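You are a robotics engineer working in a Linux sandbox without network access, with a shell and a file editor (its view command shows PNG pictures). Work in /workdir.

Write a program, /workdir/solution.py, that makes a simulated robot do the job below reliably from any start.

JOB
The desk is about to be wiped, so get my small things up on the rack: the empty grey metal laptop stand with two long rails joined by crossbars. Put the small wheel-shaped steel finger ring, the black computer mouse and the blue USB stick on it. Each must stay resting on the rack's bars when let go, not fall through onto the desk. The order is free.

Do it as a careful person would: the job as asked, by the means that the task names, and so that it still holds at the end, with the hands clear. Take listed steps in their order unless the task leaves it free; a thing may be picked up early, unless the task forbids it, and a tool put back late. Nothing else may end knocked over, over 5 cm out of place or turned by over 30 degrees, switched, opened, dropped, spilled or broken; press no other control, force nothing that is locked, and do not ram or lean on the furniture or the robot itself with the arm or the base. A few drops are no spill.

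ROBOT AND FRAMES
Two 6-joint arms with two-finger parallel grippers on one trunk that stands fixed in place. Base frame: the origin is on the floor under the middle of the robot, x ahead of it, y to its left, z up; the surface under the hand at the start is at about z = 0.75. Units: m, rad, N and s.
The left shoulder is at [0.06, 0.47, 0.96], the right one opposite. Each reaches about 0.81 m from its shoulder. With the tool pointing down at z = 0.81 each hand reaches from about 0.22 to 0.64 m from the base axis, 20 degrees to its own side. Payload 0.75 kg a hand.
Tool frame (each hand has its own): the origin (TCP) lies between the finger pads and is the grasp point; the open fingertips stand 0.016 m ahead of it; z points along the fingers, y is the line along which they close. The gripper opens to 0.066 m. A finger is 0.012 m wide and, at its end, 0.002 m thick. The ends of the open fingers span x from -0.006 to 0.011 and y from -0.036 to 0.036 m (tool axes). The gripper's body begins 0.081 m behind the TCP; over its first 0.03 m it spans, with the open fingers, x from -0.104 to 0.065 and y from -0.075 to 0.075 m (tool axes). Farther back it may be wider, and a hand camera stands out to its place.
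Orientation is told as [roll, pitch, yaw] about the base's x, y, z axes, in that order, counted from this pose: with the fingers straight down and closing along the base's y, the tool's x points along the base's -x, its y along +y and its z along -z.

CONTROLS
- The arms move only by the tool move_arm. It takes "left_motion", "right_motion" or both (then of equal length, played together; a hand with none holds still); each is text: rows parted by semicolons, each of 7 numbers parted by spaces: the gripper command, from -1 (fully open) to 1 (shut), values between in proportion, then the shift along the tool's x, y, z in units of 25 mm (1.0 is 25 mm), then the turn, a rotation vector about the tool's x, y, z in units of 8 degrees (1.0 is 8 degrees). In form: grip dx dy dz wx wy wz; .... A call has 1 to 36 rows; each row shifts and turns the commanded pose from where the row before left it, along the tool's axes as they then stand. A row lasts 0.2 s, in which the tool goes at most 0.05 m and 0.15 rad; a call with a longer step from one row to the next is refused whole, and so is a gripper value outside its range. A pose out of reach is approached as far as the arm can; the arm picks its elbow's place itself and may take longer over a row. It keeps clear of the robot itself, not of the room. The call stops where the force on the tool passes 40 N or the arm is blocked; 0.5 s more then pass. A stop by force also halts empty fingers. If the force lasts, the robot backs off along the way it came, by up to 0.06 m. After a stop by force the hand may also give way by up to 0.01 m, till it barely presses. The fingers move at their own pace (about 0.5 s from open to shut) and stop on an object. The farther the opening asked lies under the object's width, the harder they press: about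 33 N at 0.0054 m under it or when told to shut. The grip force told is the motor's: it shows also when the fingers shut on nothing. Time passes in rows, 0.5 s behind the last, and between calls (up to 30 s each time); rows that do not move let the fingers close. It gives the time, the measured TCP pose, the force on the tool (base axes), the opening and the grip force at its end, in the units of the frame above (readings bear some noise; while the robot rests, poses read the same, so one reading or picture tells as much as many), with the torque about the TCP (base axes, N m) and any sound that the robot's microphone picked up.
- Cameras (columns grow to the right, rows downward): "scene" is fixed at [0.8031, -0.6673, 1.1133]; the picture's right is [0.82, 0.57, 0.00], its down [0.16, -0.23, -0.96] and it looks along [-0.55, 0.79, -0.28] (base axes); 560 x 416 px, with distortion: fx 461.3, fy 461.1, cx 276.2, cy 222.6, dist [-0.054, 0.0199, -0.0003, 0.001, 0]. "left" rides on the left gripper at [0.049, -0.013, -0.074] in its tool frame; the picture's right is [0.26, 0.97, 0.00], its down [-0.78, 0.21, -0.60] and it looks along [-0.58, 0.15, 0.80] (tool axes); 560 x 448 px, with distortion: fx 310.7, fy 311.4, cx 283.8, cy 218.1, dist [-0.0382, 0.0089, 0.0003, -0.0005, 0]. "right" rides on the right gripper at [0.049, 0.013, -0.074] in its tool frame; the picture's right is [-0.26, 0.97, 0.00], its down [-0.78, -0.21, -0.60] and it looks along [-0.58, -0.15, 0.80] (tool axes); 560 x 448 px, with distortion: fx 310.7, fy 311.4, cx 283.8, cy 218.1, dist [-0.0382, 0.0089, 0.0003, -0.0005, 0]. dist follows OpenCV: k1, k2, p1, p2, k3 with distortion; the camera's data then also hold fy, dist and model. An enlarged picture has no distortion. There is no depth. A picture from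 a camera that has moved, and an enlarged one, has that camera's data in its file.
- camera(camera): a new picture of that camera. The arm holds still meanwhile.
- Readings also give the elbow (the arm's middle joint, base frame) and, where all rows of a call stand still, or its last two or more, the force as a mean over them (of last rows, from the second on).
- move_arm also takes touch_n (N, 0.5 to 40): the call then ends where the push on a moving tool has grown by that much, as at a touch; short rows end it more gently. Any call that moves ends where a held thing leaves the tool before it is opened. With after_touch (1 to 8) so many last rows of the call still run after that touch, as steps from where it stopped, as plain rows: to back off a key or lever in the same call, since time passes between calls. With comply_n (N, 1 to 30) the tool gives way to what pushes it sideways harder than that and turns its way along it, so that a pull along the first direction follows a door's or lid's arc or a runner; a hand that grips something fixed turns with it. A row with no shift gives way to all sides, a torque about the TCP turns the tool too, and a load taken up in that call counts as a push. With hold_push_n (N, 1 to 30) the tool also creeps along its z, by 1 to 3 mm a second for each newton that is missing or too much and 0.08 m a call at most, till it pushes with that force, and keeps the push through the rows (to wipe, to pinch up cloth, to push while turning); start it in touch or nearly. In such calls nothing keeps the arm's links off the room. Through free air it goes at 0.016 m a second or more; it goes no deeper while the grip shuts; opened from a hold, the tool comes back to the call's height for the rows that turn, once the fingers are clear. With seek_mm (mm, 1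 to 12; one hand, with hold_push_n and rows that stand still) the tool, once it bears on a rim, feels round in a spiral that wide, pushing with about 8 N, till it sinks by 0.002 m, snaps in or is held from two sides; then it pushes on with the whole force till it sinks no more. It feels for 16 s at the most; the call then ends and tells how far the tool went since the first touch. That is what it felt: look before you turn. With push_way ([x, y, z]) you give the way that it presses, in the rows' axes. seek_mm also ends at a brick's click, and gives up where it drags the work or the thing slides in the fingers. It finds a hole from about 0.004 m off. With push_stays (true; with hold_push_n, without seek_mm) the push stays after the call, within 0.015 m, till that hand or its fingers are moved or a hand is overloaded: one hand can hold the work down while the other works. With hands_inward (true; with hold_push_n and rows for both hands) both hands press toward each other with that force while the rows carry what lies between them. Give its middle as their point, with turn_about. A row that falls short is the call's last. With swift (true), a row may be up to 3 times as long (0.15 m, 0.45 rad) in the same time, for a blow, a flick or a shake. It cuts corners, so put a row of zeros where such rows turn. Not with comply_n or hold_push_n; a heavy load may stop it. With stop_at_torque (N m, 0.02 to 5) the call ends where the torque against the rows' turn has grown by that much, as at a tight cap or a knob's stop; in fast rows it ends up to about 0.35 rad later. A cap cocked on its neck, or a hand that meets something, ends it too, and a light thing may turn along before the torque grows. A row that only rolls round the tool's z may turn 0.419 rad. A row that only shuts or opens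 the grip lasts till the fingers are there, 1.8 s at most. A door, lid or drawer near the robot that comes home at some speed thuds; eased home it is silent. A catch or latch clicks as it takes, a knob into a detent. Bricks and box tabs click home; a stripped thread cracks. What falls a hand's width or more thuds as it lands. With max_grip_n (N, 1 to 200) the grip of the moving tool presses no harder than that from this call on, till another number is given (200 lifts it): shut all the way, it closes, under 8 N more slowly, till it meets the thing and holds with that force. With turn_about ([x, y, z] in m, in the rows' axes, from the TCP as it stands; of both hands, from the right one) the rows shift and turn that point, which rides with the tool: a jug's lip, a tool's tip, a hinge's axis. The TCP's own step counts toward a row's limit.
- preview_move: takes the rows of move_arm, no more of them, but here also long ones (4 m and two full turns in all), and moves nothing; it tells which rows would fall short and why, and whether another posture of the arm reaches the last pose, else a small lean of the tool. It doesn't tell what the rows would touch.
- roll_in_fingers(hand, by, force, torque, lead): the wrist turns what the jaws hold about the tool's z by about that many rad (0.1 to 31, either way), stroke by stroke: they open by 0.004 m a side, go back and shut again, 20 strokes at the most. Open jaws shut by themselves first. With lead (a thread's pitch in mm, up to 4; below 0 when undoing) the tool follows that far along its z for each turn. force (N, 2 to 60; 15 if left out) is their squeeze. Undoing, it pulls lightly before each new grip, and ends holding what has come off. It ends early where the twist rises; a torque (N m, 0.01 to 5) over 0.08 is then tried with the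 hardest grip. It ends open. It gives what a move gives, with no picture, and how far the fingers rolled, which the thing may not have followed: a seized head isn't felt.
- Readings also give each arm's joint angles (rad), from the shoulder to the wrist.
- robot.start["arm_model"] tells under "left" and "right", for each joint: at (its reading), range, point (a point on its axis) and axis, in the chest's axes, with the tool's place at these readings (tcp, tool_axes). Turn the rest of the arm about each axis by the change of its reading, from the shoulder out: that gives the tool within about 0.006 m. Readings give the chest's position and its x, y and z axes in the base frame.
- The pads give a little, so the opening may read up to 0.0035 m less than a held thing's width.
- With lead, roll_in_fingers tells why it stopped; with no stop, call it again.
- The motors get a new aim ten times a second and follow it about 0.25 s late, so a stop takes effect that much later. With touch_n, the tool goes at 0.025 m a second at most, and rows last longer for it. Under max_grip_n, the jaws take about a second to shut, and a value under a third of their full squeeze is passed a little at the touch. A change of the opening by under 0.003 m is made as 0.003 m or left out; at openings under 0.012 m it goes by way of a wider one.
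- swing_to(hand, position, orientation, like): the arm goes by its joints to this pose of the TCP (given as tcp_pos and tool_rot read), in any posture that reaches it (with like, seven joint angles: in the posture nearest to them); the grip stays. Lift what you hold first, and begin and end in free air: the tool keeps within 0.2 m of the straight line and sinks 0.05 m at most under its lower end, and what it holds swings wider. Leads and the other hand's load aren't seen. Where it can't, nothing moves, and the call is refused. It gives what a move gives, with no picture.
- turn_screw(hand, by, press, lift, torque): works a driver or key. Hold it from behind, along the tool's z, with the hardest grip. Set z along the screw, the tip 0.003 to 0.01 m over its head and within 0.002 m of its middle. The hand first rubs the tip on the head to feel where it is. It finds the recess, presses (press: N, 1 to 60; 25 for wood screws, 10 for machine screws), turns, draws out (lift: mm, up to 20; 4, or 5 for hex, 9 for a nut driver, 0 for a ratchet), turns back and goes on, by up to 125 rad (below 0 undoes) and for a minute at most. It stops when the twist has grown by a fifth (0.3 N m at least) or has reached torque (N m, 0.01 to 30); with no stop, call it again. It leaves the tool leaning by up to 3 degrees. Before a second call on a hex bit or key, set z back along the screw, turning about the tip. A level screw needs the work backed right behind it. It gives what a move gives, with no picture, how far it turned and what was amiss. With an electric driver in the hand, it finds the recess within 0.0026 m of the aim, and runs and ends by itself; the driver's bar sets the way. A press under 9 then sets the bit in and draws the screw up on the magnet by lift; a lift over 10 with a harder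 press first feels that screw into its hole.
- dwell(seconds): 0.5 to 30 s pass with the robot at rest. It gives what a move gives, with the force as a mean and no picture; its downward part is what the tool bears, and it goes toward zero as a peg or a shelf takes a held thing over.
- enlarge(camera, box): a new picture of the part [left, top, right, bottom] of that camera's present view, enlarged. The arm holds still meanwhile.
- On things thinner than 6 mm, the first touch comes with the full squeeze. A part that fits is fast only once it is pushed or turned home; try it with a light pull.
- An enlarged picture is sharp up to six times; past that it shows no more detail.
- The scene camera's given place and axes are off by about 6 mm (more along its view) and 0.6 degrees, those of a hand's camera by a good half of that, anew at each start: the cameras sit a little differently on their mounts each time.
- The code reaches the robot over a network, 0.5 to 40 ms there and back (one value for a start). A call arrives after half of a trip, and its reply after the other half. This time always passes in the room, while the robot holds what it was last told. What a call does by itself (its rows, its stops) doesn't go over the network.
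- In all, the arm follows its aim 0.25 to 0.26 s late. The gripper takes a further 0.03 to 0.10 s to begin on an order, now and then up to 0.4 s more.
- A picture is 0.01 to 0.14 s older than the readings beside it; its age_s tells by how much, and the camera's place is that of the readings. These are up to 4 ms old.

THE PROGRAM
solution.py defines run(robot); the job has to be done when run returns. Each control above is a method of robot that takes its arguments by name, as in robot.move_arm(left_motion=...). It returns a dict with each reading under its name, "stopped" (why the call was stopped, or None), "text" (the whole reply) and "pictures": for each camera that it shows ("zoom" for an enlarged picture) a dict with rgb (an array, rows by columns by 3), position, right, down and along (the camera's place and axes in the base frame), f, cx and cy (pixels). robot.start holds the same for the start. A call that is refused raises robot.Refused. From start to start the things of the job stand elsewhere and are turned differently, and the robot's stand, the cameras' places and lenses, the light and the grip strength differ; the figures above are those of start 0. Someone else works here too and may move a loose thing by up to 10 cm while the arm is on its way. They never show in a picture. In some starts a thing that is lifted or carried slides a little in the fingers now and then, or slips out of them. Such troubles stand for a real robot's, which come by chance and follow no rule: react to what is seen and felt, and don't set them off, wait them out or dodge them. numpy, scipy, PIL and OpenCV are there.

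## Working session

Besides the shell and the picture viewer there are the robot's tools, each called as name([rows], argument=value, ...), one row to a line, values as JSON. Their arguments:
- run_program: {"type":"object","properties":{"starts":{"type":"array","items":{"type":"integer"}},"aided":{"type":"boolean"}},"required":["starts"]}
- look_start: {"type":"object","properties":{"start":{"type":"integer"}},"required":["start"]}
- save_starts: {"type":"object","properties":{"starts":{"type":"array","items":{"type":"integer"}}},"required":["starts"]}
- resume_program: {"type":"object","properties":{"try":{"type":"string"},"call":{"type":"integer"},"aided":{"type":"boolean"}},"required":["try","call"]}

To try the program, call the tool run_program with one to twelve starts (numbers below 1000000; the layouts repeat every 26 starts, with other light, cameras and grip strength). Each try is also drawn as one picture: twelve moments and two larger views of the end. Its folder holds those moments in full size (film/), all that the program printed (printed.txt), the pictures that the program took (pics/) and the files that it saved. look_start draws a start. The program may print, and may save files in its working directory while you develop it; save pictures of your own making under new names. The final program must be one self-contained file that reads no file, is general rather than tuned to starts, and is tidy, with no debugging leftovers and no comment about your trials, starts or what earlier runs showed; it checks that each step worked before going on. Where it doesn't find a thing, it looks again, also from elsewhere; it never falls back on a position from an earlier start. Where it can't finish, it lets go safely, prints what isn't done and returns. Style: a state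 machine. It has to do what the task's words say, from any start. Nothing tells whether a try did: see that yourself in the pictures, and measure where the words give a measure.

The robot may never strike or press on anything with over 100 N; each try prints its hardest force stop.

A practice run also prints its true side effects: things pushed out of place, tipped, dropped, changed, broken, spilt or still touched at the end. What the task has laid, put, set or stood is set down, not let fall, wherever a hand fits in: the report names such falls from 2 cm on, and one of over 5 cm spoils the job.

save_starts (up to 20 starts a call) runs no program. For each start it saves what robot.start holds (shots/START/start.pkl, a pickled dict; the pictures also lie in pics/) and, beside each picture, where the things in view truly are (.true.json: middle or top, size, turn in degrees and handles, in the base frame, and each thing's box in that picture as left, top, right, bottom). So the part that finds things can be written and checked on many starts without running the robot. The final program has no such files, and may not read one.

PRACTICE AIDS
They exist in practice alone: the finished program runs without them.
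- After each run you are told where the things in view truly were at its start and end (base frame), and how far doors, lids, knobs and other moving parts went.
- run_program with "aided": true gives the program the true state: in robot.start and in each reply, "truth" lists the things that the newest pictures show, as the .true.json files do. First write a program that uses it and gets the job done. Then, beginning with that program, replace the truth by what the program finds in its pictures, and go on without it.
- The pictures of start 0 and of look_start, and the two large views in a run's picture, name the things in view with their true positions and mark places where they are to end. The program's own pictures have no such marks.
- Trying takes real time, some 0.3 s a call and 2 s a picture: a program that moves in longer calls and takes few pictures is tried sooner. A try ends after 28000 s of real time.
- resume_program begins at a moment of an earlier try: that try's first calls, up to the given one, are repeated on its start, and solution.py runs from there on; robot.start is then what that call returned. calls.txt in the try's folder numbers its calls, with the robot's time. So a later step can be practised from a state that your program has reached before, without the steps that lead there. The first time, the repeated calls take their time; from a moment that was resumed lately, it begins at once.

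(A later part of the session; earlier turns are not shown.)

```bash
cd /workdir && cat src/10_geometry.py src/20_arm.py
```

```text
import copy
import itertools
from dataclasses import dataclass
from enum import Enum, auto
from typing import NamedTuple

import cv2
import numpy as np
from scipy import ndimage
from scipy.optimize import least_squares
from scipy.spatial.distance import cdist
from scipy.spatial.transform import Rotation

DESK_Z = 0.75
FULL_OPENING = 0.066
SIDES = {"left": 1.0, "right": -1.0}
UP = np.array([0.0, 0.0, 1.0])
FINGERS_DOWN = np.diag([-1.0, 1.0, -1.0])


class Trouble(Exception):
    """A step did not work out; the text says how."""


# ---------------------------------------------------------------- geometry

def turn(vector):
    return Rotation.from_rotvec(vector).as_matrix()


def turn_between(a, b):
    """Rotation vector, in base axes, that takes orientation a to b."""
    return Rotation.from_matrix(b @ a.T).as_rotvec()


def about_z(angle):
    return turn([0.0, 0.0, angle])


def heading(angle):
    return np.array([np.cos(angle), np.sin(angle), 0.0])


def wrap(angle, period=2 * np.pi):
    return (angle + period / 2) % period - period / 2


def hand_axes(yaw, lean=0.0, bank=0.0):
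    """Fingers down, leaning ahead by lean and to the hand's left by bank."""
    return about_z(yaw) @ turn([bank, 0, 0]) @ turn([0, -lean, 0]) @ FINGERS_DOWN


class Pose(NamedTuple):
    """Where a thing or a hand is: the place of its origin, and its axes as columns."""
    place: np.ndarray
    axes: np.ndarray

    @classmethod
    def level(cls, x, y, z, yaw):
        return cls(np.array([x, y, z], float), about_z(yaw))

    @property
    def yaw(self):
        return float(np.arctan2(self.axes[1, 0], self.axes[0, 0]))

    @property
    def tilt(self):
        return float(np.arccos(np.clip(self.axes[2, 2], -1, 1)))

    @property
    def inverse(self):
        return Pose(-self.axes.T @ self.place, self.axes.T)

    def __matmul__(self, other):
        return Pose(self.world(other.place), self.axes @ other.axes)

    def shifted(self, shift):
        return Pose(self.place + shift, self.axes)

    def at_height(self, z):
        return self.shifted((z - self.place[2]) * UP)

    def world(self, points):
        return np.asarray(points, float) @ self.axes.T + self.place

    def local(self, points):
        return (np.asarray(points, float) - self.place) @ self.axes


class Box(NamedTuple):
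    """A block between two corners, in the frame of a pose."""
    pose: Pose
    low: tuple
    high: tuple

    def points(self, spacing):
        """Points all through the block, its corners among them."""
        lines = [np.linspace(a, b, 2 + int((b - a) / spacing)) for a, b in zip(self.low, self.high)]
        return self.pose.world(list(itertools.product(*lines)))

    def distances(self, points):
        local = self.pose.local(points)
        return np.linalg.norm(np.maximum(np.maximum(self.low - local, local - self.high), 0), axis=-1)


class Chain:
    """Kinematics of one arm, in its joint readings."""

    MOVING = [0, 1, 3, 4, 5, 6]

    def __init__(self, start, side):
        model = start["arm_model"][side]
        origin = np.array(start["chest position"])
        chest = np.array(start["chest axes"]).T
        self.zero = np.array(model["at"])[self.MOVING]
        self.limits = np.array(model["range"])[self.MOVING]
        self.points = np.array(model["point"])[self.MOVING] @ chest.T + origin
        axes = np.array(model["axis"])[self.MOVING] @ chest.T
        self.axes = axes / np.linalg.norm(axes, axis=1, keepdims=True)
        self.skews = np.cross(np.eye(3), self.axes[:, None, :])
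        self.tcp = chest @ model["tcp"] + origin
        self.tool = Rotation.from_matrix(chest @ np.array(model["tool_axes"]).T).as_matrix()
        self.shoulder = self.points[1]
        self.hand_length = float(np.linalg.norm(self.tcp - self.points[4]))

    def frames(self, q):
        """Tool place and axes, and each joint's axis and point."""
        rot, shift = np.eye(3), np.zeros(3)
        axes, points = [], []
        for axis, point, skew, angle in zip(self.axes, self.points, self.skews, q - self.zero):
            axes.append(rot @ axis)
            points.append(rot @ point + shift)
            step = np.eye(3) + np.sin(angle) * skew + (1 - np.cos(angle)) * skew @ skew
            shift = shift + rot @ (point - step @ point)
            rot = rot @ step
        return rot @ self.tcp + shift, rot @ self.tool, np.array(axes), np.array(points)

    def pose(self, q):
        return Pose(*self.frames(q)[:2])

    def stretch(self, place, axes):
        """Distance from the shoulder to the wrist at this tool pose."""
        return float(np.linalg.norm(place - self.hand_length * axes[:, 2] - self.shoulder))

    def solve(self, place, axes, q):
        """Joint angles near q for a tool pose, or None."""
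        q = np.array(q, float)
        for _ in range(60):
            at, rot, joint_axes, points = self.frames(q)
            error = np.r_[place - at, turn_between(rot, axes)]
            if np.abs(error).max() < 1e-5:
                return q
            jac = np.vstack([np.cross(joint_axes, at - points).T, joint_axes.T])
            step = np.linalg.solve(jac.T @ jac + 1e-6 * np.eye(6), jac.T @ error)
            q += step * min(1.0, 0.25 / np.abs(step).max())
        return None


# ---------------------------------------------------------------- pictures

class View:
    """A hand camera's picture, placed by the arm's present calibration."""

    def __init__(self, picture, arm):
        self.arm, self.q, self.opening = arm, arm.q.copy(), arm.opening
        self.rgb = np.asarray(picture["rgb"], np.uint8)
        self.height, self.width = self.rgb.shape[:2]
        self.grey = np.log(self.rgb.mean(2, dtype=np.float32) + 8)
        self.smooth = cv2.GaussianBlur(self.grey, (0, 0), 0.8)
        self.focal = np.array([picture["f"], picture.get("fy", picture["f"])], float)
        self.centre = np.array([picture["cx"], picture["cy"]], float)
        self.dist = np.array(picture.get("dist", np.zeros(5)), float)
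        told = np.array([picture["right"], picture["down"], picture["along"]]).T
        place, axes = arm.chain.pose(self.q)
        self.mount_axes = axes.T @ Rotation.from_matrix(told).as_matrix()
        self.mount_place = axes.T @ (np.array(picture["position"]) - place)
        self.refresh()

    def refresh(self):
        self.place, self.axes = self.pose_with(self.arm.errors)
        self.hand = self.arm.chain.pose(self.q + self.arm.errors[:6])
        margin = 0.002 if self.arm.errors.any() else 0.006
        finger = (FINGER_HULL[:, None] + [0, self.opening / 2, 0] + margin * CUBE).reshape(-1, 3)
        self.clear = self.clear_of([self.hand.world(finger * [1, side, 1]) for side in (-1, 1)])

    def pose_with(self, errors):
        """Camera pose, given joint offsets (6), mount shift (3) and mount turn (3)."""
        place, axes = self.arm.chain.pose(self.q + errors[:6])
        return (place + axes @ (self.mount_place + errors[6:9]),
                axes @ turn(errors[9:12]) @ self.mount_axes)

    def project(self, points):
        """Pixels of base frame points; far outside the picture for points out of view."""
        local = (np.asarray(points, float) - self.place) @ self.axes
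        depth = np.maximum(local[..., 2], 1e-3)
        x, y = np.clip(local[..., 0] / depth, -3, 3), np.clip(local[..., 1] / depth, -3, 3)
        k1, k2, p1, p2, _ = self.dist
        r2 = x * x + y * y
        gain = 1 + r2 * (k1 + k2 * r2)
        bent = np.stack([x * gain + 2 * p1 * x * y + p2 * (r2 + 2 * x * x),
                         y * gain + p1 * (r2 + 2 * y * y) + 2 * p2 * x * y], -1)
        return np.where(local[..., 2:] > 1e-3, bent * self.focal + self.centre, -1e4)

    def slopes(self, pixels):
        """Undistorted camera coordinates at unit depth."""
        lens = np.array([[self.focal[0], 0, self.centre[0]], [0, self.focal[1], self.centre[1]], [0, 0, 1]])
        flat = np.asarray(pixels, float).reshape(-1, 1, 2)
        return cv2.undistortPoints(flat, lens, self.dist).reshape(-1, 2)

    def rays(self, pixels):
        slopes = self.slopes(pixels)
        rays = np.c_[slopes, np.ones(len(slopes))] @ self.axes.T
        return rays / np.linalg.norm(rays, axis=1, keepdims=True)

    def on_plane(self, pixels, z):
        rays = self.rays(pixels)
        return self.place + rays * ((z - self.place[2]) / np.minimum(rays[:, 2:], -1e-3))

    def sample(self, image, points):
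        """An image's values at a grid of base frame points."""
        pixels = self.project(points).astype(np.float32)
        return cv2.remap(image, pixels[..., 0], pixels[..., 1], cv2.INTER_LINEAR)

    def shows(self, points):
        """Which base frame points lie in the picture and clear of the fingers."""
        column, row = np.moveaxis(np.round(self.project(points)).astype(int), -1, 0)
        inside = (column > 1) & (column < self.width - 2) & (row > 1) & (row < self.height - 2)
        return inside & self.clear[np.where(inside, row, 0), np.where(inside, column, 0)]

    def clear_of(self, hulls):
        """Pixels that the convex hulls of sets of base frame points do not cover."""
        mask = np.ones((self.height, self.width), np.uint8)
        for hull in hulls:
            local = (hull - self.place) @ self.axes
            pixels = local[:, :2] / np.maximum(local[:, 2:], 0.004) * self.focal + self.centre
            cv2.fillConvexPoly(mask, cv2.convexHull(np.round(pixels).astype(np.int32)), 0)
        return mask > 0

    def without(self, boxes):
        """The same view, with the parts that boxes cover left out."""
        view = copy.copy(self)
        view.clear = self.clear & self.clear_of([box.points(1.0) for box in boxes])
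        return view


def level_grid(low, high, z, step):
    """Points of a level plane; rows run along x, columns along y."""
    x, y = np.meshgrid(np.arange(low[0], high[0], step), np.arange(low[1], high[1], step), indexing="ij")
    return np.stack([x, y, np.full_like(x, z)], -1)


# The middle of the fingertips in tool axes, and half their width.
TIP, TIP_HALF = np.array([0.0025, 0.0, 0.016]), 0.006
CUBE = np.array(list(itertools.product((-1.0, 1.0), repeat=3)))
# Corners of one finger in tool axes, y counted outward from its pad.
FINGER_HULL = np.array([
    [-0.006, 0.0, 0.016], [0.006, 0.0, 0.016], [-0.006, 0.003, 0.016], [0.006, 0.003, 0.016],
    [-0.018, 0.0, -0.06], [0.018, 0.0, -0.06], [-0.018, 0.04, -0.06], [0.018, 0.04, -0.06],
    [-0.012, 0.03, -0.03], [0.018, 0.03, -0.03]])


# ---------------------------------------------------------------- the arms

class Arm:
    """Moves one hand to true poses, allowing for joint offsets and joint friction."""

    MAX_STRETCH, CRUISE = 0.595, 0.86
    DEAD_BAND = 0.0007
    REVERSAL = np.array([0.001, 0.004, 0.004, 0.002, 0.002, 0.0])
    ROW_SHIFT, ROW_TURN, ROW_TIME = 0.025, np.radians(8), 0.2

    def __init__(self, robot, side):
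        self.robot, self.side, self.sign = robot, side, SIDES[side]
        self.chain = Chain(robot.start, side)
        self.errors = np.zeros(12)
        self.grip = -1.0
        self.read(robot.start)
        self.aim = self.chain.pose(self.q)
        self.way = np.zeros(6)

    def read(self, reply):
        angles = np.array(reply[self.side + "_joint angles"])[Chain.MOVING]
        axes = Rotation.from_euler("xyz", reply[self.side + "_tool_rot"]).as_matrix() @ FINGERS_DOWN
        finer = self.chain.solve(np.array(reply[self.side + "_tcp_pos"]), axes, angles)
        self.q = finer if finer is not None and np.abs(finer - angles).max() < 0.02 else angles
        self.opening = reply[self.side + "_opening"]
        self.squeeze = reply[self.side + "_finger_force"]

    @property
    def pose(self):
        return self.chain.pose(self.q + self.errors[:6])

    def joints_for(self, place, axes, near=None):
        """Joint readings for a true tool pose, or None where it is out of reach."""
        if self.chain.stretch(place, axes) > self.MAX_STRETCH:
            return None
        offsets = self.errors[:6]
        q = self.chain.solve(place, axes, (self.q if near is None else near) + offsets)
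        if q is None:
            return None
        q = q - offsets
        low, high = self.chain.limits.T
        return q if np.all((q > low + 0.06) & (q < high - 0.06)) and q[2] > 0.3 else None

    def reaches(self, hand):
        return self.joints_for(*hand, self.chain.zero) is not None

    def lead(self, q, way):
        """How far the joints' aims are expected to lie from q when they come to rest moving that way."""
        wrist = self.chain.frames(q)[3][4]
        reach = np.hypot(*(wrist - self.chain.shoulder)[:2])
        friction = np.array([0.0025, 0.004 + 0.031 * reach, 0.0075, 0.0025, 0.004, 0.004])
        sag = np.array([0.0, 0.052 * (reach - 0.31), 0.0, 0.0, 0.0, 0.0])
        return friction * way - sag

    def path_to(self, place, axes, speed):
        """Joint readings, row by row, along a straight line."""
        here, now = self.pose
        spin = turn_between(now, axes)
        count = int(np.ceil(max(np.linalg.norm(place - here) / (speed * self.ROW_TIME),
                                np.linalg.norm(spin) / 0.09, 1)))
        path, q = [], self.q
        for share in np.arange(1, count + 1) / count:
            at, rot = here + share * (place - here), turn(share * spin) @ now
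            if share < 1:
                at = self.within_reach(at, rot)
            q = self.joints_for(at, rot, q)
            if q is None:
                raise Trouble(f"the {self.side} hand cannot reach {np.round(place, 3)}")
            path.append(q)
        return path

    def within_reach(self, place, axes, spare=0.002):
        """The place, drawn in level toward the shoulder as far as needed."""
        inward = (self.chain.shoulder - place) * [1, 1, 0]
        inward /= np.linalg.norm(inward)
        for _ in range(4):
            place = place + inward * max(0.0, self.chain.stretch(place, axes) + spare - self.MAX_STRETCH)
        return place

    def row_to(self, place, axes):
        """Rows that take the aim to a pose."""
        shift, spin = place - self.aim[0], turn_between(self.aim[1], axes)
        count = int(np.ceil(max(np.linalg.norm(shift) / 0.045, np.linalg.norm(spin) / 0.14, 1)))
        rows = []
        for _ in range(count):
            at, rot = self.aim
            rows.append(np.r_[self.grip, rot.T @ shift / count / self.ROW_SHIFT,
                              rot.T @ spin / count / self.ROW_TURN])
            self.aim = at + shift / count, turn(spin / count) @ rot
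        return rows

    def send(self, rows, **options):
        """Plays rows, which have to run to their end."""
        for first in range(0, len(rows), 36):
            text = ";".join(" ".join(f"{value:.6f}" for value in row) for row in rows[first:first + 36])
            reply = self.robot.move_arm(**{self.side + "_motion": text}, **options)
            self.read(reply)
            if reply["stopped"]:
                self.aim, self.way = self.chain.pose(self.q), np.zeros(6)
                raise Trouble(f"the {self.side} arm stopped: {reply['stopped']}")

    def follow(self, path):
        """Runs through joint readings to their end, aiming ahead by as much as the joints trail."""
        aimed = self.chain.solve(*self.aim, self.q)
        bias = 0.0 if aimed is None else np.clip(aimed - self.q - self.lead(self.q, self.way), -0.03, 0.03)
        rows, anchor = [], self.q
        for q in path:
            moving = np.abs(q - anchor) > self.DEAD_BAND
            self.way, anchor = np.where(moving, np.sign(q - anchor), self.way), np.where(moving, q, anchor)
            rows += self.row_to(*self.chain.pose(q + self.lead(q, self.way) + bias))
        self.send(rows + self.row_to(*self.aim))

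    def go(self, hand, speed=0.15):
        self.follow(self.path_to(*hand, speed))

    def nudge(self, hand):
        """A short move that trades a little turn of the hand for not reversing stiff joints."""
        place, axes, joint_axes, points = self.chain.frames(self.q + self.errors[:6])
        scale = np.r_[[0.0005] * 3, [0.012] * 3]
        slope = np.vstack([np.cross(joint_axes, place - points).T, joint_axes.T]) / scale[:, None]
        miss = np.r_[hand.place - place, turn_between(axes, hand.axes)] / scale
        options = []
        for free in itertools.product((0, 1), repeat=3):
            step = np.linalg.lstsq(slope * np.r_[free, 1, 1, 1], miss, rcond=None)[0] * np.r_[free, 1, 1, 1]
            doubt = (step * self.way < 0) * np.linalg.norm(slope, axis=0) * self.REVERSAL
            options.append((np.sum((slope @ step - miss) ** 2) + np.sum(doubt ** 2), step))
        step = min(options, key=lambda option: option[0])[1]
        self.follow([self.q + step * share for share in (0.5, 1.0)])

    def settle(self, hand, speed, tolerance=0.0015, nudges=2):
        """Moves to a pose and corrects the miss; gives the distance left."""
        self.go(hand, speed)
        for _ in range(nudges):
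            note("   settle", (self.pose.place - hand.place) * 1000)
            if np.linalg.norm(self.pose.place - hand.place) < tolerance:
                break
            self.nudge(hand)
        note("   settled", (self.pose.place - hand.place) * 1000)
        return float(np.linalg.norm(self.pose.place - hand.place))

    def raised(self, hand, z):
        """The pose, at least as high as z and within reach."""
        hand = hand.at_height(max(hand.place[2], z))
        return Pose(self.within_reach(*hand), hand.axes)

    def travel(self, hand):
        """Goes to a pose over the top of whatever lies on the desk."""
        if np.linalg.norm((hand.place - self.pose.place)[:2]) > 0.03:
            if self.pose.place[2] < self.CRUISE - 0.01:
                self.go(self.raised(self.pose, self.CRUISE))
            if np.linalg.norm(turn_between(self.pose.axes, hand.axes)) > 2.4:
                self.go(self.raised(Pose(self.pose.place, FINGERS_DOWN), self.CRUISE))
            if hand.place[2] < self.CRUISE:
                self.go(self.raised(hand, self.CRUISE))
        self.go(hand)

    def park(self):
        home = Pose(np.array([0.30, 0.38 * self.sign, 1.0]), FINGERS_DOWN)
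        if np.linalg.norm(self.pose.place - home.place) > 0.03:
            self.travel(home)

    def set_opening(self, opening, **options):
        self.grip = float(np.clip(1 - 2 * opening / FULL_OPENING, -1, 1))
        self.send(self.row_to(*self.aim) * 3, **options)

    def look(self):
        self.read(self.robot.dwell(seconds=0.5))
        return View(self.robot.camera(camera=self.side)["pictures"][self.side], self)

    def zoom(self, view, points):
        """An enlarged picture of the present view around base frame points, or None."""
        pixels = view.project(points)
        size = np.array([view.width, view.height])
        low, high = np.maximum(pixels.min(0), 0), np.minimum(pixels.max(0), size)
        if np.any(high - low < 8):
            return None
        half = size * np.clip(((high - low) / size).max(), 1 / 5, 1.0) / 2
        middle = np.clip((low + high) / 2, half, size - half)
        box = [int(round(value)) for value in (*(middle - half), *(middle + half))]
        return View(self.robot.enlarge(camera=self.side, box=box)["pictures"]["zoom"], self)
```

```bash
cd /workdir && cat src/50_things.py src/60_plan.py
```

```text
# ---------------------------------------------------------------- the things of the job

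DESK_LOW, DESK_HIGH = np.array([0.19, -0.60]), np.array([0.85, 0.60])


def desk_patch(view, z, step, reach=0.33):
    """A level grid over the part of the desk that a camera sees from near by."""
    border = np.array([(x, y) for x in (0, view.width) for y in (0, view.height)], float)
    corners = view.on_plane(border, z)[:, :2]
    low = np.max([view.place[:2] - reach, corners.min(0) - 0.01, DESK_LOW], 0)
    high = np.min([view.place[:2] + reach, corners.max(0) + 0.01, DESK_HIGH], 0)
    return level_grid(low, np.maximum(high, low + 20 * step), z, step)


def colours(view, grid):
    return np.moveaxis(view.sample(view.rgb, grid).astype(float), -1, 0)


def blobs(mask, grid, seen):
    """Grid points of each patch of a mask, and whether the patch is wholly in view."""
    labels = cv2.connectedComponents((mask & seen).astype(np.uint8))[1]
    rim = ~ndimage.binary_erosion(seen, iterations=2)
    for label, box in enumerate(ndimage.find_objects(labels), 1):
        inside = labels[box] == label
        if inside.sum() > 10:
            yield grid[box][inside], not np.any(inside & rim[box])


def long_way(points):
    """Heading of the longest extent of points, and their length and width."""
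    sizes, ways = np.linalg.eigh(np.cov(points[:, :2].T))
    return float(np.arctan2(ways[1, 1], ways[0, 1])), *np.sqrt(12 * np.maximum(sizes[::-1], 0))


def merged(sightings, gap, gain):
    """Scored poses, the best first; those within gap of a better one hand it the share gain of their score."""
    groups = []
    for score, pose in sorted(sightings, key=lambda sighting: -sighting[0]):
        near = [group for group in groups if np.linalg.norm((group[1].place - pose.place)[:2]) < gap]
        if near:
            near[0][0] += gain * score
        else:
            groups.append([score, pose])
    return sorted(groups, key=lambda group: -group[0])


class Rack:
    """The laptop stand. Its frame lies in the rails' tops, x running up the rails from the lips."""

    RAIL_Y, RAIL_HALF, LOW_END, HIGH_END = 0.0724, 0.013, -0.106, 0.1085
    BARS_X, BAR_HALF, BAR_Z = (-0.003, 0.077), 0.0075, -0.0024
    HEIGHT, SLOPE = 0.017, 0.06

    def __init__(self):
        self.pose, self.lost = None, True
        inner, parts = self.RAIL_Y - self.RAIL_HALF, []
        for y in (-self.RAIL_Y, self.RAIL_Y):
            right, left, low, high = y - self.RAIL_HALF, y + self.RAIL_HALF, self.LOW_END + 0.012, self.HIGH_END
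            corners = [(low, right, 0), (high, right, 0), (high, left, 0), (low, left, 0)]
            parts += [Outline.along(corners[k:k + 2], 0.005) for k in range(3)]
        for x in self.BARS_X:
            low, high = x - self.BAR_HALF, x + self.BAR_HALF
            parts.append(Outline.along([(high, -inner, self.BAR_Z), (high, inner, self.BAR_Z)], 0.005))
            parts.append(Outline.along([(low, inner, self.BAR_Z), (low, -inner, self.BAR_Z)], 0.005))
        self.outline = Outline.join(parts)

    def rails(self):
        return [Box(self.pose, (self.LOW_END, y - self.RAIL_HALF, -0.03), (self.HIGH_END, y + self.RAIL_HALF, 0))
                for y in (-self.RAIL_Y, self.RAIL_Y)]

    def crossbars(self):
        return [Box(self.pose, (x - self.BAR_HALF, -self.RAIL_Y, -0.03), (x + self.BAR_HALF, self.RAIL_Y, self.BAR_Z))
                for x in self.BARS_X]

    def lips(self):
        return [Box(self.pose, (self.LOW_END - 0.004, y - 0.023, -0.02), (self.LOW_END + 0.006, y + 0.023, 0.025))
                for y in (-self.RAIL_Y, self.RAIL_Y)]

    def parts(self):
        return self.rails() + self.crossbars() + self.lips()

    def support(self, pose, sole):
        """How far the middle of a sole lies inside the bars under it, and whether a rail is among them."""
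        points = pose.world(sole)
        points = points - np.outer(self.pose.local(points)[:, 2] + 0.01, self.pose.axes[:, 2])
        on_rail, on_bar = (np.min([box.distances(points) for box in boxes], 0) == 0
                           for boxes in (self.rails(), self.crossbars()))
        borne = (1000 * sole[on_rail | on_bar, :2]).astype(np.float32)
        if len(borne) < 3:
            return -1.0, False
        return cv2.pointPolygonTest(cv2.convexHull(borne), (0.0, 0.0), True) / 1000, bool(on_rail.any())

    def bears(self, thing):
        """Whether a thing lies flat on the bars, with its middle well inside them."""
        local = self.pose.inverse @ thing.pose
        margin, _ = self.support(thing.pose, thing.sole())
        note("on rack", local.place * 1000, np.degrees([local.yaw, local.tilt]), margin)
        return -0.007 < local.place[2] < 0.009 and local.tilt < 0.15 and margin > thing.FIRM_MARGIN

    def guess(self, views):
        """The pose at which the bars' edges best match the edges seen from above."""
        step, half = 0.0025, 60
        grid = level_grid((0.1, -0.5), (0.8, 0.5), DESK_Z + self.HEIGHT, step)
        edges, weight = np.zeros((2, *grid.shape[:2]), np.float32), 0.5
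        for view in views:
            seen = view.shows(grid) & (np.linalg.norm(grid - view.place, axis=2) < 0.5)
            seen = ndimage.binary_erosion(seen, iterations=3)
            slope = np.array(np.gradient(cv2.GaussianBlur(view.sample(view.smooth, grid), (0, 0), 1.0)))
            edges += seen * slope / np.hypot(np.hypot(*slope), 0.05)
            weight = weight + seen
        edges = (edges / weight).astype(np.float32)
        options = []
        for yaw in np.radians(np.arange(-180, 180, 3)):
            cells = np.round(self.outline.points @ about_z(yaw).T / step).astype(int) + half
            inward = np.cross(UP, self.outline.ways @ about_z(yaw).T)
            match = 0
            for k in (0, 1):
                stamp = np.zeros((2 * half + 1, 2 * half + 1), np.float32)
                np.add.at(stamp, (cells[:, 0], cells[:, 1]), inward[:, k])
                match = match + cv2.matchTemplate(edges[k], stamp, cv2.TM_CCORR)
            row, column = np.unravel_index(match.argmax(), match.shape)
            options.append((match[row, column], yaw, grid[row + half, column + half]))
        _, yaw, place = max(options, key=lambda option: option[0])
        return Pose(place, about_z(yaw) @ turn([0, -self.SLOPE, 0]))

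    def fit(self, views, pose):
        """The pose as the pictures bear it out, or None."""
        pose, share, visible = fit_outline(self.outline, views, pose, [0.01, 0.01, 0.004, 0.024, 0.024, 0.05],
                                           (0.007, 0.004, 0.002), 0.1)
        note("rack fit", pose.place, np.degrees(Rotation.from_matrix(pose.axes).as_euler("xyz")), share, visible)
        return pose if share > 0.5 and visible > 200 else None

    def confirm(self, views):
        """Whether the pictures show the edges where they are expected; a small shift, clearly seen, is taken over."""
        pose, share, visible = fit_outline(self.outline, views, self.pose, [0.01, 0.01, 1e-4, 1e-3, 1e-3, 0.05],
                                           (0.007, 0.004, 0.002), 0.1)
        note("rack follow", (pose.place - self.pose.place) * 1000, share, visible)
        if visible > 150 and share > 0.72:
            self.pose = pose
        pose, share, visible = fit_outline(self.outline, views, self.pose, [0.002] * 3 + [0.003] * 3, (0.004, 0.002), 0.1)
        note("rack check", (pose.place - self.pose.place) * 1000, share, visible)
        return visible < 10 or share > 0.45


class Grip(NamedTuple):
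    """A way to take a thing: at which point of it, at which headings of the hand, and with how much to spare."""
    point: tuple
    yaws: tuple
    width: float
    opening: float
    drawback: float = 0.0

    TIP_GAP = 0.0025

    def hold(self, yaw, lean, bank):
        """The hand's pose in the thing's frame, with the fingertips just over its underside."""
        axes = hand_axes(yaw, lean, bank)
        dip = TIP_HALF * abs(axes[2, 0]) + self.opening / 2 * abs(axes[2, 1])
        beyond = (self.point[2] - self.TIP_GAP - dip) / -axes[2, 2]
        return Pose(self.point - axes @ (TIP - beyond * UP), axes)

    def rises(self, hold):
        """How much higher than need be the fingertips meet the thing's right and left side."""
        tips = hold.world(TIP + np.outer([-0.5, 0.5], [0, self.width, 0]))
        return tips[np.argsort(tips[:, 1]), 2] - self.TIP_GAP


class Thing:
    """A thing to go on the rack. Its frame lies in the middle of its underside.

    Each kind tells its SIZE, the shape of its SOLE, its GRIPS, how hard it is gripped (SQUEEZE), its headings
    along a rail (YAWS), how high up its sides a grip still holds (RISES) and whether it may be dragged."""

    FIRM_MARGIN, SQUEEZE, RISES, DRAGGABLE = 0.005, 15, (0.0024, 0.0024), True
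    YAWS = (0.0, np.pi)

    def __init__(self):
        self.pose = None
        self.placed = False
        self.failures = 0
        self.failed_transfers = []

    def box(self, pose):
        length, width, height = self.SIZE
        return Box(pose, (-length / 2, -width / 2, 0.0), (length / 2, width / 2, height))

    def sole(self):
        """Points of the flat of the underside."""
        half = np.array(self.SOLE) / 2
        points = np.array([(x, y, 0) for x in np.linspace(-1, 1, 41) for y in np.linspace(-1, 1, 21)])
        return points[np.sum(np.abs(points) ** self.SQUARENESS, 1) <= 1] * np.r_[half, 0]

    def guesses(self, views, heights):
        """Poses at which the pictures seem to show the thing; clear ones near its last known place come first."""
        found = [(score / (1 + (z - DESK_Z) / 0.2), pose)
                 for z in heights for score, pose in merged(self.sightings(views, z), 0.006, 0.5)]
        if self.pose:
            found = [(score / (1 + np.sum((pose.place - self.pose.place) ** 2) / 0.25 ** 2), pose) for score, pose in found]
        return [pose for _, pose in merged(found, 0.015, 0.0)]

    def goals(self, rack):
        """Resting poses in the rack's frame, each with its drawback: by default, along a rail."""
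        return [(Pose.level(x, y, 0.0, yaw), ((x + 0.045) / 0.1) ** 2)
                for x in np.arange(-0.06, 0.08, 0.015) for y in (-rack.RAIL_Y, rack.RAIL_Y) for yaw in self.YAWS]


class Ring(Thing):
    name = "ring"
    SIZE, SOLE, SQUARENESS = (0.0216, 0.0216, 0.008), (0.0216, 0.0216), 2
    YAWS = tuple(np.radians(np.arange(0, 360, 30)))
    GRIPS = [Grip((0.0, 0.0, 0.005), YAWS, 0.021, 0.038)]
    RADIUS, WALL = 0.00995, 0.0017

    def __init__(self):
        super().__init__()
        circle = np.array([heading(angle) for angle in np.linspace(0, 2 * np.pi, 49)])
        self.rim = Outline.along(self.RADIUS * circle + self.SIZE[2] * UP, 0.0013, self.WALL)
        self.edges = Outline.join([Outline.along((self.RADIUS + side) * circle + self.SIZE[2] * UP, 0.0013, shade=0)
                                   for side in (-self.WALL / 2, self.WALL / 2)])

    def sightings(self, views, z):
        """Scored places where a bright circle of the ring's size shows."""
        step, found = 0.0007, []
        for view in views:
            grid = desk_patch(view, z + self.SIZE[2], step, 0.25)
            grey, seen = view.sample(view.grey, grid), view.shows(grid)
            ridge = np.tanh((cv2.GaussianBlur(grey, (0, 0), 0.9) - cv2.GaussianBlur(grey, (0, 0), 3.0)) / 0.1) * seen
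            ridge, rounds = np.pad(ridge, 20), []
            for radius in (self.RADIUS, 0.4 * self.RADIUS):
                shifts = [20 + np.round(radius / step * heading(angle)[:2]).astype(int)
                          for angle in np.arange(24) * np.pi / 12]
                rounds.append(np.array([ridge[i:i + len(grey), j:j + grey.shape[1]] for i, j in shifts]))
            arcs = rounds[0].reshape(8, 3, *grey.shape).mean(1)
            score = (arcs.mean(0) + arcs.min(0)) / 2 - np.abs(rounds[1]).mean(0) / 2
            peaks = (score > 0.4) & (score == ndimage.maximum_filter(score, 15))
            found += [(score[i, j], Pose.level(*grid[i, j, :2], z, 0.0)) for i, j in np.argwhere(peaks)]
        return found

    def fit(self, views, pose, rise):
        """The pose as the pictures bear it out, or None; rise is how far its height may be off."""
        spread, fits = [0.01, 0.01, rise, 5 * rise, 5 * rise, 1e-4], []
        for lift in (0.0, -1.5 * rise, 1.5 * rise):
            rough = fit_outline(self.rim, views, pose.shifted(lift * UP), spread, (0.004, 0.002, 0.001), 0.03)[0]
            fits.append(fit_outline(self.edges, views, rough, spread, (0.0007, 0.0004), 0.04))
        pose, share, visible = max(fits, key=lambda fit: fit[1])
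        note("ring fit", pose.place, np.degrees(pose.tilt), share, visible)
        return pose if share > 0.5 and visible > 50 else None


class Stick(Thing):
    """Its x runs toward the plug."""

    name = "USB stick"
    SIZE, SOLE, SQUARENESS = (0.058, 0.018, 0.009), (0.05, 0.016), 8
    GRIPS = [Grip((-0.003, 0.0, 0.005), (0.0, np.pi), 0.017, 0.036),
             Grip((-0.001, 0.0, 0.005), (-np.pi / 2, np.pi / 2), 0.057, FULL_OPENING, 15.0)]
    BODY_LENGTH, BODY_MIDDLE = 0.045, np.array([-0.0075, 0.0, 0.0045])
    SECTIONS = ((0.0176, 0.0067), (0.009, 0.013))

    def blue_patches(self, view, z):
        """The middle at height z, the axes and the width of each blue patch of the body's size in one picture."""
        step = 0.0007
        grid = desk_patch(view, z, step)
        red, green, blue = colours(view, grid)
        mask = ndimage.binary_fill_holes((blue - red > 0.22 * blue + 6) & (blue - green > 0.08 * blue))
        for points, whole in blobs(mask, grid, view.shows(grid)):
            yaw, length, width = long_way(points)
            if (whole and 0.8 < length / self.BODY_LENGTH < 1.3 and 0.007 < width < 0.028
                    and len(points) * step ** 2 > 0.8 * length * width):
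                middle = points.mean(0)
                beyond = np.linspace(0.004, 0.01, 5)[:, None] + length / 2
                shine = view.sample(view.smooth, middle + np.array([beyond, -beyond]) * heading(yaw)).mean(1)
                yield middle, about_z(yaw + np.pi * (shine[1] > shine[0])), width

    def sightings(self, views, z):
        return [(min(1.0, width / self.SIZE[1]) ** 2 / np.linalg.norm(view.place - middle + (z - DESK_Z) * UP),
                 Pose(middle - axes @ self.BODY_MIDDLE, axes))
                for view in views for middle, axes, width in self.blue_patches(view, z + self.BODY_MIDDLE[2])]

    def fit(self, views, pose, rise):
        """The pose, flat or on edge, as the pictures bear it out, or None; rise is how far its height may be off."""
        expected = pose.world(self.BODY_MIDDLE)
        seen = [(view.place, *patch) for view in views for patch in self.blue_patches(view, expected[2])
                if np.linalg.norm(patch[0] - expected) < 0.025]
        if len(seen) < len(views):
            return None
        origins, middles, axes, widths = (np.array(column) for column in zip(*seen))
        middle, firmness = meet(origins, middles - origins)
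        if firmness < 0.02 or rise < 0.001:
            middle = middles.mean(0)
        axes = axes[-1] @ about_z(np.pi * (axes[-1][:, 0] @ pose.axes[:, 0] < -0.9))
        sights = np.abs((origins - middle) @ axes)
        widths = widths * sights[:, 2] / (origins - middles)[:, 2]
        flat, on_edge = (np.abs(across + high * sights[:, 1] / sights[:, 2] - widths).mean()
                         for across, high in self.SECTIONS)
        note("stick fit", middle, firmness, flat * 1000, on_edge * 1000)
        if on_edge < flat - 0.002:
            axes = axes @ turn([np.pi / 2, 0, 0])
        return Pose(middle - axes @ self.BODY_MIDDLE, axes)


class Mouse(Thing):
    """Its x runs toward the buttons. Its left flank slopes in early, so the fingertip there has to be low."""

    name = "mouse"
    SIZE, SOLE, SQUARENESS = (0.123, 0.062, 0.038), (0.11, 0.054), 3
    GRIPS = [Grip((x, 0.0, 0.009), (skew, np.pi + skew), width, FULL_OPENING, drawback)
             for x, skew, width, drawback in [
                 (-0.011, 0.0, 0.0595, 0.0), (-0.005, 0.0, 0.0585, 1.0), (-0.018, 0.0, 0.06, 1.5),
                 (0.002, 0.0, 0.0575, 3.0), (-0.03, 0.0, 0.0605, 7.0),
                 (-0.005, -0.1, 0.0585, 3.0), (-0.005, 0.1, 0.0585, 3.0),
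                 (-0.005, -0.21, 0.0585, 6.0), (-0.005, 0.21, 0.0585, 6.0)]]
    FIRM_MARGIN, SQUEEZE, RISES, DRAGGABLE = 0.008, 20, (0.0115, 0.0045), False
    SIDE_BUTTONS = np.array([[8.9, 26.3, 22.9], [24.4, 26.2, 19.0]]) / 1000
    BUTTON_ENDS = np.array([[16.2, 26.2, 21.0], [30.8, 26.2, 17.4]]) / 1000
    LOGO = np.array([
        [-43.6, -44.9, -46.7, -46.3, -44.0, -41.0, -39.0, -36.9, -34.4, -32.4, -32.4, -33.9, -35.2],
        [-3.8, -1.7, 0.8, 4.1, 5.7, 5.4, 5.4, 5.7, 5.4, 3.4, 1.0, -1.2, -2.9],
        [31.9, 31.1, 30.2, 30.5, 31.4, 32.9, 34.0, 34.8, 35.6, 36.7, 37.1, 36.5, 36.1]]).T / 1000
    SEAM = np.array([
        [4.7] * 7,
        [-22.8, -17.2, -9.4, -0.4, 8.4, 15.4, 21.5],
        [29.3, 33.9, 36.4, 33.9, 36.6, 34.7, 31.1]]).T / 1000
    WHEEL = np.array([[25, 0, 32.5], [29, 0, 32.0], [33, 0, 30.5], [37, 0, 28.0]]) / 1000
    GAPS = (np.array([[8, 3.6, 35.1], [19, 3.6, 32.0]]) / 1000,
            np.array([[42, 3.6, 22.3], [50, 3.6, 18.5], [57, 3.6, 14.4]]) / 1000)

    def __init__(self):
        super().__init__()
        parts = [Outline.along(self.LOGO, 0.001, 0.0006, 1, (-0.45, 0, 0.89)),
                 Outline.along(self.SEAM, 0.002, 0.001, -1, (-0.62, 0, 0.78)),
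                 Outline.along(self.WHEEL, 0.001, 0.006, -1, (0.6, 0, 0.6))]
        parts += [Outline.along(button + np.outer([-1, 1], [0.005, 0, -0.0012]), 0.001, 0.003, 1, (0, 0.6, 0.8))
                  for button in self.SIDE_BUTTONS]
        parts += [Outline.along(end + np.outer([-1, 1], [0, 0.001, 0]), 0.0003, width, shade, (0.9, 0.1, 0.42))
                  for end, width, shade in zip(self.BUTTON_ENDS, (0.002, 0.0), (-1, 1))]
        parts += [Outline.along(gap * [1, side, 1], 0.002, 0.0007, -1, (0, -0.99 * side, 0.14))
                  for gap in self.GAPS for side in (-1, 1)]
        self.outline = Outline.join(parts)

    def sightings(self, views, z):
        """Poses that put the side buttons on a cyan streak, scored by how well the other marks match."""
        streaks, buttons = [], self.SIDE_BUTTONS.mean(0)
        for view in views:
            grid = desk_patch(view, z + buttons[2], 0.0007)
            red, green, blue = colours(view, grid)
            cyan = (np.minimum(green, blue) - red > 0.2 * green + 3) & (np.abs(blue - green) < 0.2 * green)
            for points, _ in blobs(ndimage.binary_dilation(cyan, iterations=5), grid, view.shows(grid)):
                yaw, length, width = long_way(points)
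                if 0.025 < length < 0.05 and width < 0.019:
                    streaks.append((length - width, points.mean(0), yaw))
        found = []
        for _, middle, yaw in sorted(streaks, key=lambda streak: -streak[0])[:8]:
            near = [view for view in views if np.linalg.norm(view.place - middle) < 0.42]
            for axes in (about_z(yaw), about_z(yaw + np.pi)):
                pose, share, _ = fit_outline(self.outline, near, Pose(middle - axes @ buttons, axes),
                                             [0.01, 0.01, 0.002, 1e-4, 1e-4, 0.2], (0.006, 0.004, 0.002), 0.04)
                found.append((share ** 4, pose))
        return found

    def fit(self, views, pose, rise):
        """The pose as the pictures bear it out, or None; rise is how far its height may be off."""
        spread = [0.01, 0.01, rise, 5 * rise, 5 * rise, 0.1]
        starts = [pose] + [pose.shifted(0.004 * heading(pose.yaw + k * np.pi / 3)) for k in range(6)]
        pose, share, visible = max((fit_outline(self.outline, views, start, spread, (0.004, 0.002, 0.001), 0.04)
                                    for start in starts), key=lambda fit: fit[1])
        note("mouse fit", pose.place, np.degrees([pose.yaw, pose.tilt]), share, visible)
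        return pose if share > 0.65 and visible > 20 else None

    def goals(self, rack):
        """Resting poses across the crossbars, in the rack's frame, each with its drawback."""
        goals, sole = [], self.sole()
        for x, y, slant in itertools.product((0.027, 0.037, 0.047), np.linspace(-0.06, 0.06, 9), np.linspace(-0.6, 0.6, 7)):
            margin, on_rail = rack.support(rack.pose @ Pose.level(x, y, 0.0, slant), sole)
            if margin > 0.016:
                drawback = (max(0.0, 0.027 - margin) / 0.005) ** 2 + on_rail + slant ** 2 + (y / 0.06) ** 2
                drawback += ((x - 0.037) / 0.015) ** 2
                goals += [(Pose.level(x, y, 0.0 if on_rail else rack.BAR_Z, slant + yaw), drawback) for yaw in self.YAWS]
        return goals


# ---------------------------------------------------------------- choosing poses for the hands

BASE = Pose.level(0, 0, 0, 0)
SHELF = Box(BASE, (-0.5, -1.0, 0.0), (0.185, 1.0, 0.84))
DESK_CLUTTER = Box(BASE, (0.0, -1.0, 0.0), (1.2, 1.0, DESK_Z + 0.025))
HAND_BODY = np.vstack([Box(BASE, (-0.104, -0.04, -0.083), (0.065, 0.04, -0.081)).points(0.02),
                       Box(BASE, (-0.04, -0.075, -0.083), (0.04, 0.075, -0.081)).points(0.02),
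                       Box(BASE, (0.035, -0.03, -0.062), (0.068, 0.03, -0.06)).points(0.02)])
LEANS, BANKS = np.radians(np.arange(-30, 41, 5)), np.radians(np.arange(-10, 11, 5))
SIGHT = np.array([-0.025, 0.0, 0.115])
LOW_CARRY = DESK_Z + 0.043
DRAG_DEPTH, DRAG_LENGTH = 0.0035, 0.04


class Transfer(NamedTuple):
    """Which arm moves a thing in which grip, its hand's pose in the thing's frame and the thing's goal in the rack's."""
    arm: Arm
    grip: Grip
    hold: Pose
    goal: Pose


def hand_points(opening):
    """Points on the outside of the hand, in tool axes."""
    back = np.arange(0.0, 0.077, 0.005)
    fingers = [np.c_[TIP[0] + x * (TIP_HALF + 0.16 * back),
                     y * (opening / 2 + out * (0.003 + np.minimum(0.6 * back, 0.037))), TIP[2] - back]
               for x in (-1, 0, 1) for y in (-1, 1) for out in (0, 1)]
    return np.vstack([*fingers, HAND_BODY])


def crowding(points, boxes):
    """A cost that grows as points come near to boxes, and steeply where they touch."""
    gaps = np.array([box.distances(points).min() for box in boxes])
    return np.sum((np.maximum(0.014 - gaps, 0) / 0.002) ** 2 + (np.maximum(0.003 - gaps, 0) / 0.0002) ** 2)


def strain(arm, hand):
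    """A cost that grows as the arm has to stretch or twist; infinite beyond its reach."""
    stretch, twist = arm.chain.stretch(*hand), abs(np.arctan2(-hand.axes[0, 1], hand.axes[1, 1]))
    if stretch > arm.MAX_STRETCH - 0.003 or twist > 1.9:
        return np.inf
    return (max(0.0, stretch - 0.565) / 0.015) ** 2 + (twist / 1.5) ** 2


def carry_height(thing, transfer, start, goal, obstacles):
    """The lowest height at which a held thing and the hand pass all obstacles on the straight way to a goal."""
    points = np.vstack([thing.box(BASE).points(0.012), transfer.hold.world(hand_points(transfer.grip.width))])
    shift, spin = goal.place - start.place, turn_between(start.axes, goal.axes)
    way = [Pose(start.place + share * shift, turn(share * spin) @ start.axes) for share in np.linspace(0, 1, 25)]
    swept = np.vstack([pose.at_height(0.0).world(points) for pose in way])
    height = max(LOW_CARRY, goal.place[2] + 0.015)
    while min(box.distances(swept + height * UP).min() for box in obstacles) < 0.007 and height < LOW_CARRY + 0.04:
        height += 0.005
    return height


def plan_picks(arms, thing, obstacles):
    """Every arm, grip and hold with which a thing can be taken where it lies, with its cost."""
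    for arm, grip in itertools.product(arms, thing.GRIPS):
        hand = hand_points(grip.opening)
        for yaw, lean, bank in itertools.product(grip.yaws, LEANS, BANKS):
            hold = grip.hold(yaw, lean, bank)
            pick = thing.pose @ hold
            cost = grip.drawback + strain(arm, pick) + (lean / 0.35) ** 2 + (bank / 0.2) ** 2
            if np.isfinite(cost):
                cost += np.sum((grip.rises(hold) / thing.RISES) ** 4)
                cost += crowding(pick.world(hand), obstacles) + crowding(pick.world(HAND_BODY), [DESK_CLUTTER]) / 10
                cost += 2 * sum(failed.arm is arm and failed.grip == grip for failed in thing.failed_transfers) ** 2
                yield cost, arm, grip, hold


def plan_transfer(arms, thing, rack, others):
    """The least awkward way, if any, to set a thing on the rack, and its cost; others are boxes to keep clear of."""
    goals = [(drawback, goal, rack.pose @ goal) for goal, drawback in thing.goals(rack)]
    goals.sort(key=lambda option: option[0])
    body, obstacles = thing.box(BASE).points(0.012), rack.lips() + others
    picks = plan_picks(arms, thing, [SHELF, *rack.parts(), *others])
    best, least = None, np.inf
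    for pick_cost, arm, grip, hold in sorted(picks, key=lambda pick: pick[0]):
        if pick_cost >= least or not arm.reaches(thing.pose @ hold):
            continue
        hand = hand_points(grip.opening)
        for drawback, goal, resting in goals:
            transfer, place = Transfer(arm, grip, hold, goal), resting @ hold
            cost = pick_cost + drawback + strain(arm, place)
            if cost < least:
                cost += crowding(np.vstack([place.world(hand), resting.world(body)]), [SHELF, *obstacles])
            if cost < least:
                cost += (carry_height(thing, transfer, thing.pose, resting, obstacles) - LOW_CARRY) / 0.003
            if cost < least and arm.reaches(place):
                best, least = transfer, cost
    note("plan", thing.name, *([] if best is None else [best.arm.side, round(least, 1), "goal", best.goal.place, round(np.degrees(best.goal.yaw)), best.grip.point[0], round(np.degrees(best.grip.yaws[0])),
         "pick rpy", np.degrees(Rotation.from_matrix((thing.pose @ best.hold).axes @ FINGERS_DOWN).as_euler("xyz")).round()]))
    return best, least


def plan_drag(arm, thing, obstacles):
    """Where the shut fingertips bear on a thing, and the shift that draws it into the open and lays it flat."""
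    body, fingers = thing.box(thing.pose).points(0.006), hand_points(0.0)
    top = np.r_[body[:, :2].mean(0), body[:, 2].max() - DRAG_DEPTH]
    best, least = None, np.inf
    for angle, quarter, lean, ahead in itertools.product(
            np.arange(24) * np.pi / 12, (0, 1), (-0.25, 0.0, 0.25), (0.0, 0.005)):
        way, axes = heading(angle), hand_axes(wrap(angle + quarter * np.pi / 2, np.pi), lean)
        start, shift = Pose(top + ahead * way - axes @ TIP, axes), DRAG_LENGTH * way
        room = min(box.distances(body + shift).min() for box in obstacles)
        cost = strain(arm, start) + 3 * strain(arm, start.shifted(shift)) + (max(0.0, 0.04 - room) / 0.008) ** 2
        cost += (ahead / 0.003) ** 2 + (lean / 0.2) ** 2 + 50 * (thing.pose.tilt * way @ thing.pose.axes[:, 0]) ** 2
        if cost < least:
            swept = np.vstack([start.world(fingers) + share * shift for share in np.linspace(0, 1, 5)])
            cost += crowding(swept, obstacles) / 10
        if cost < least and arm.reaches(start) and arm.reaches(start.shifted(shift)):
            best, least = (start, shift), cost
    if best is None:
        raise Trouble(f"the {thing.name} is out of reach")
    note("drag", best[0].place, best[1], least)
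    return best


def plan_lookouts(arms, target):
    """An arm, and two poses from which its camera sees the target from different sides; None if there are none."""
    options = []
    for arm, yaw, lean, bank in itertools.product(arms, (-0.5, 0.0, 0.5), np.arange(-0.5, 0.75, 0.1), np.arange(-0.3, 0.31, 0.1)):
        axes = hand_axes(yaw, lean, bank)
        hand = Pose(target - axes @ SIGHT, axes)
        hand = hand.at_height(max(hand.place[2], Arm.CRUISE))
        eye = hand.world([0.049, 0.0, -0.074])
        cost = strain(arm, hand) + np.sum(((eye - target)[:2] / 0.08) ** 2) + (bank / 0.4) ** 2
        if np.isfinite(cost):
            options.append((cost + crowding(hand.world(HAND_BODY), [SHELF]), arm, hand, eye))
    chosen = []
    for _ in range(2):
        options.sort(key=lambda option: option[0])
        reachable = (option for option in options if option[1].reaches(option[2]))
        best = next(reachable, None)
        if best is None:
            return None
        chosen.append(best[2])
        options = [(cost + (max(0.0, 0.09 - np.linalg.norm(eye - best[3])) / 0.02) ** 2, arm, hand, eye)
                   for cost, arm, hand, eye in options if arm is best[1]]
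    return best[1], chosen
```

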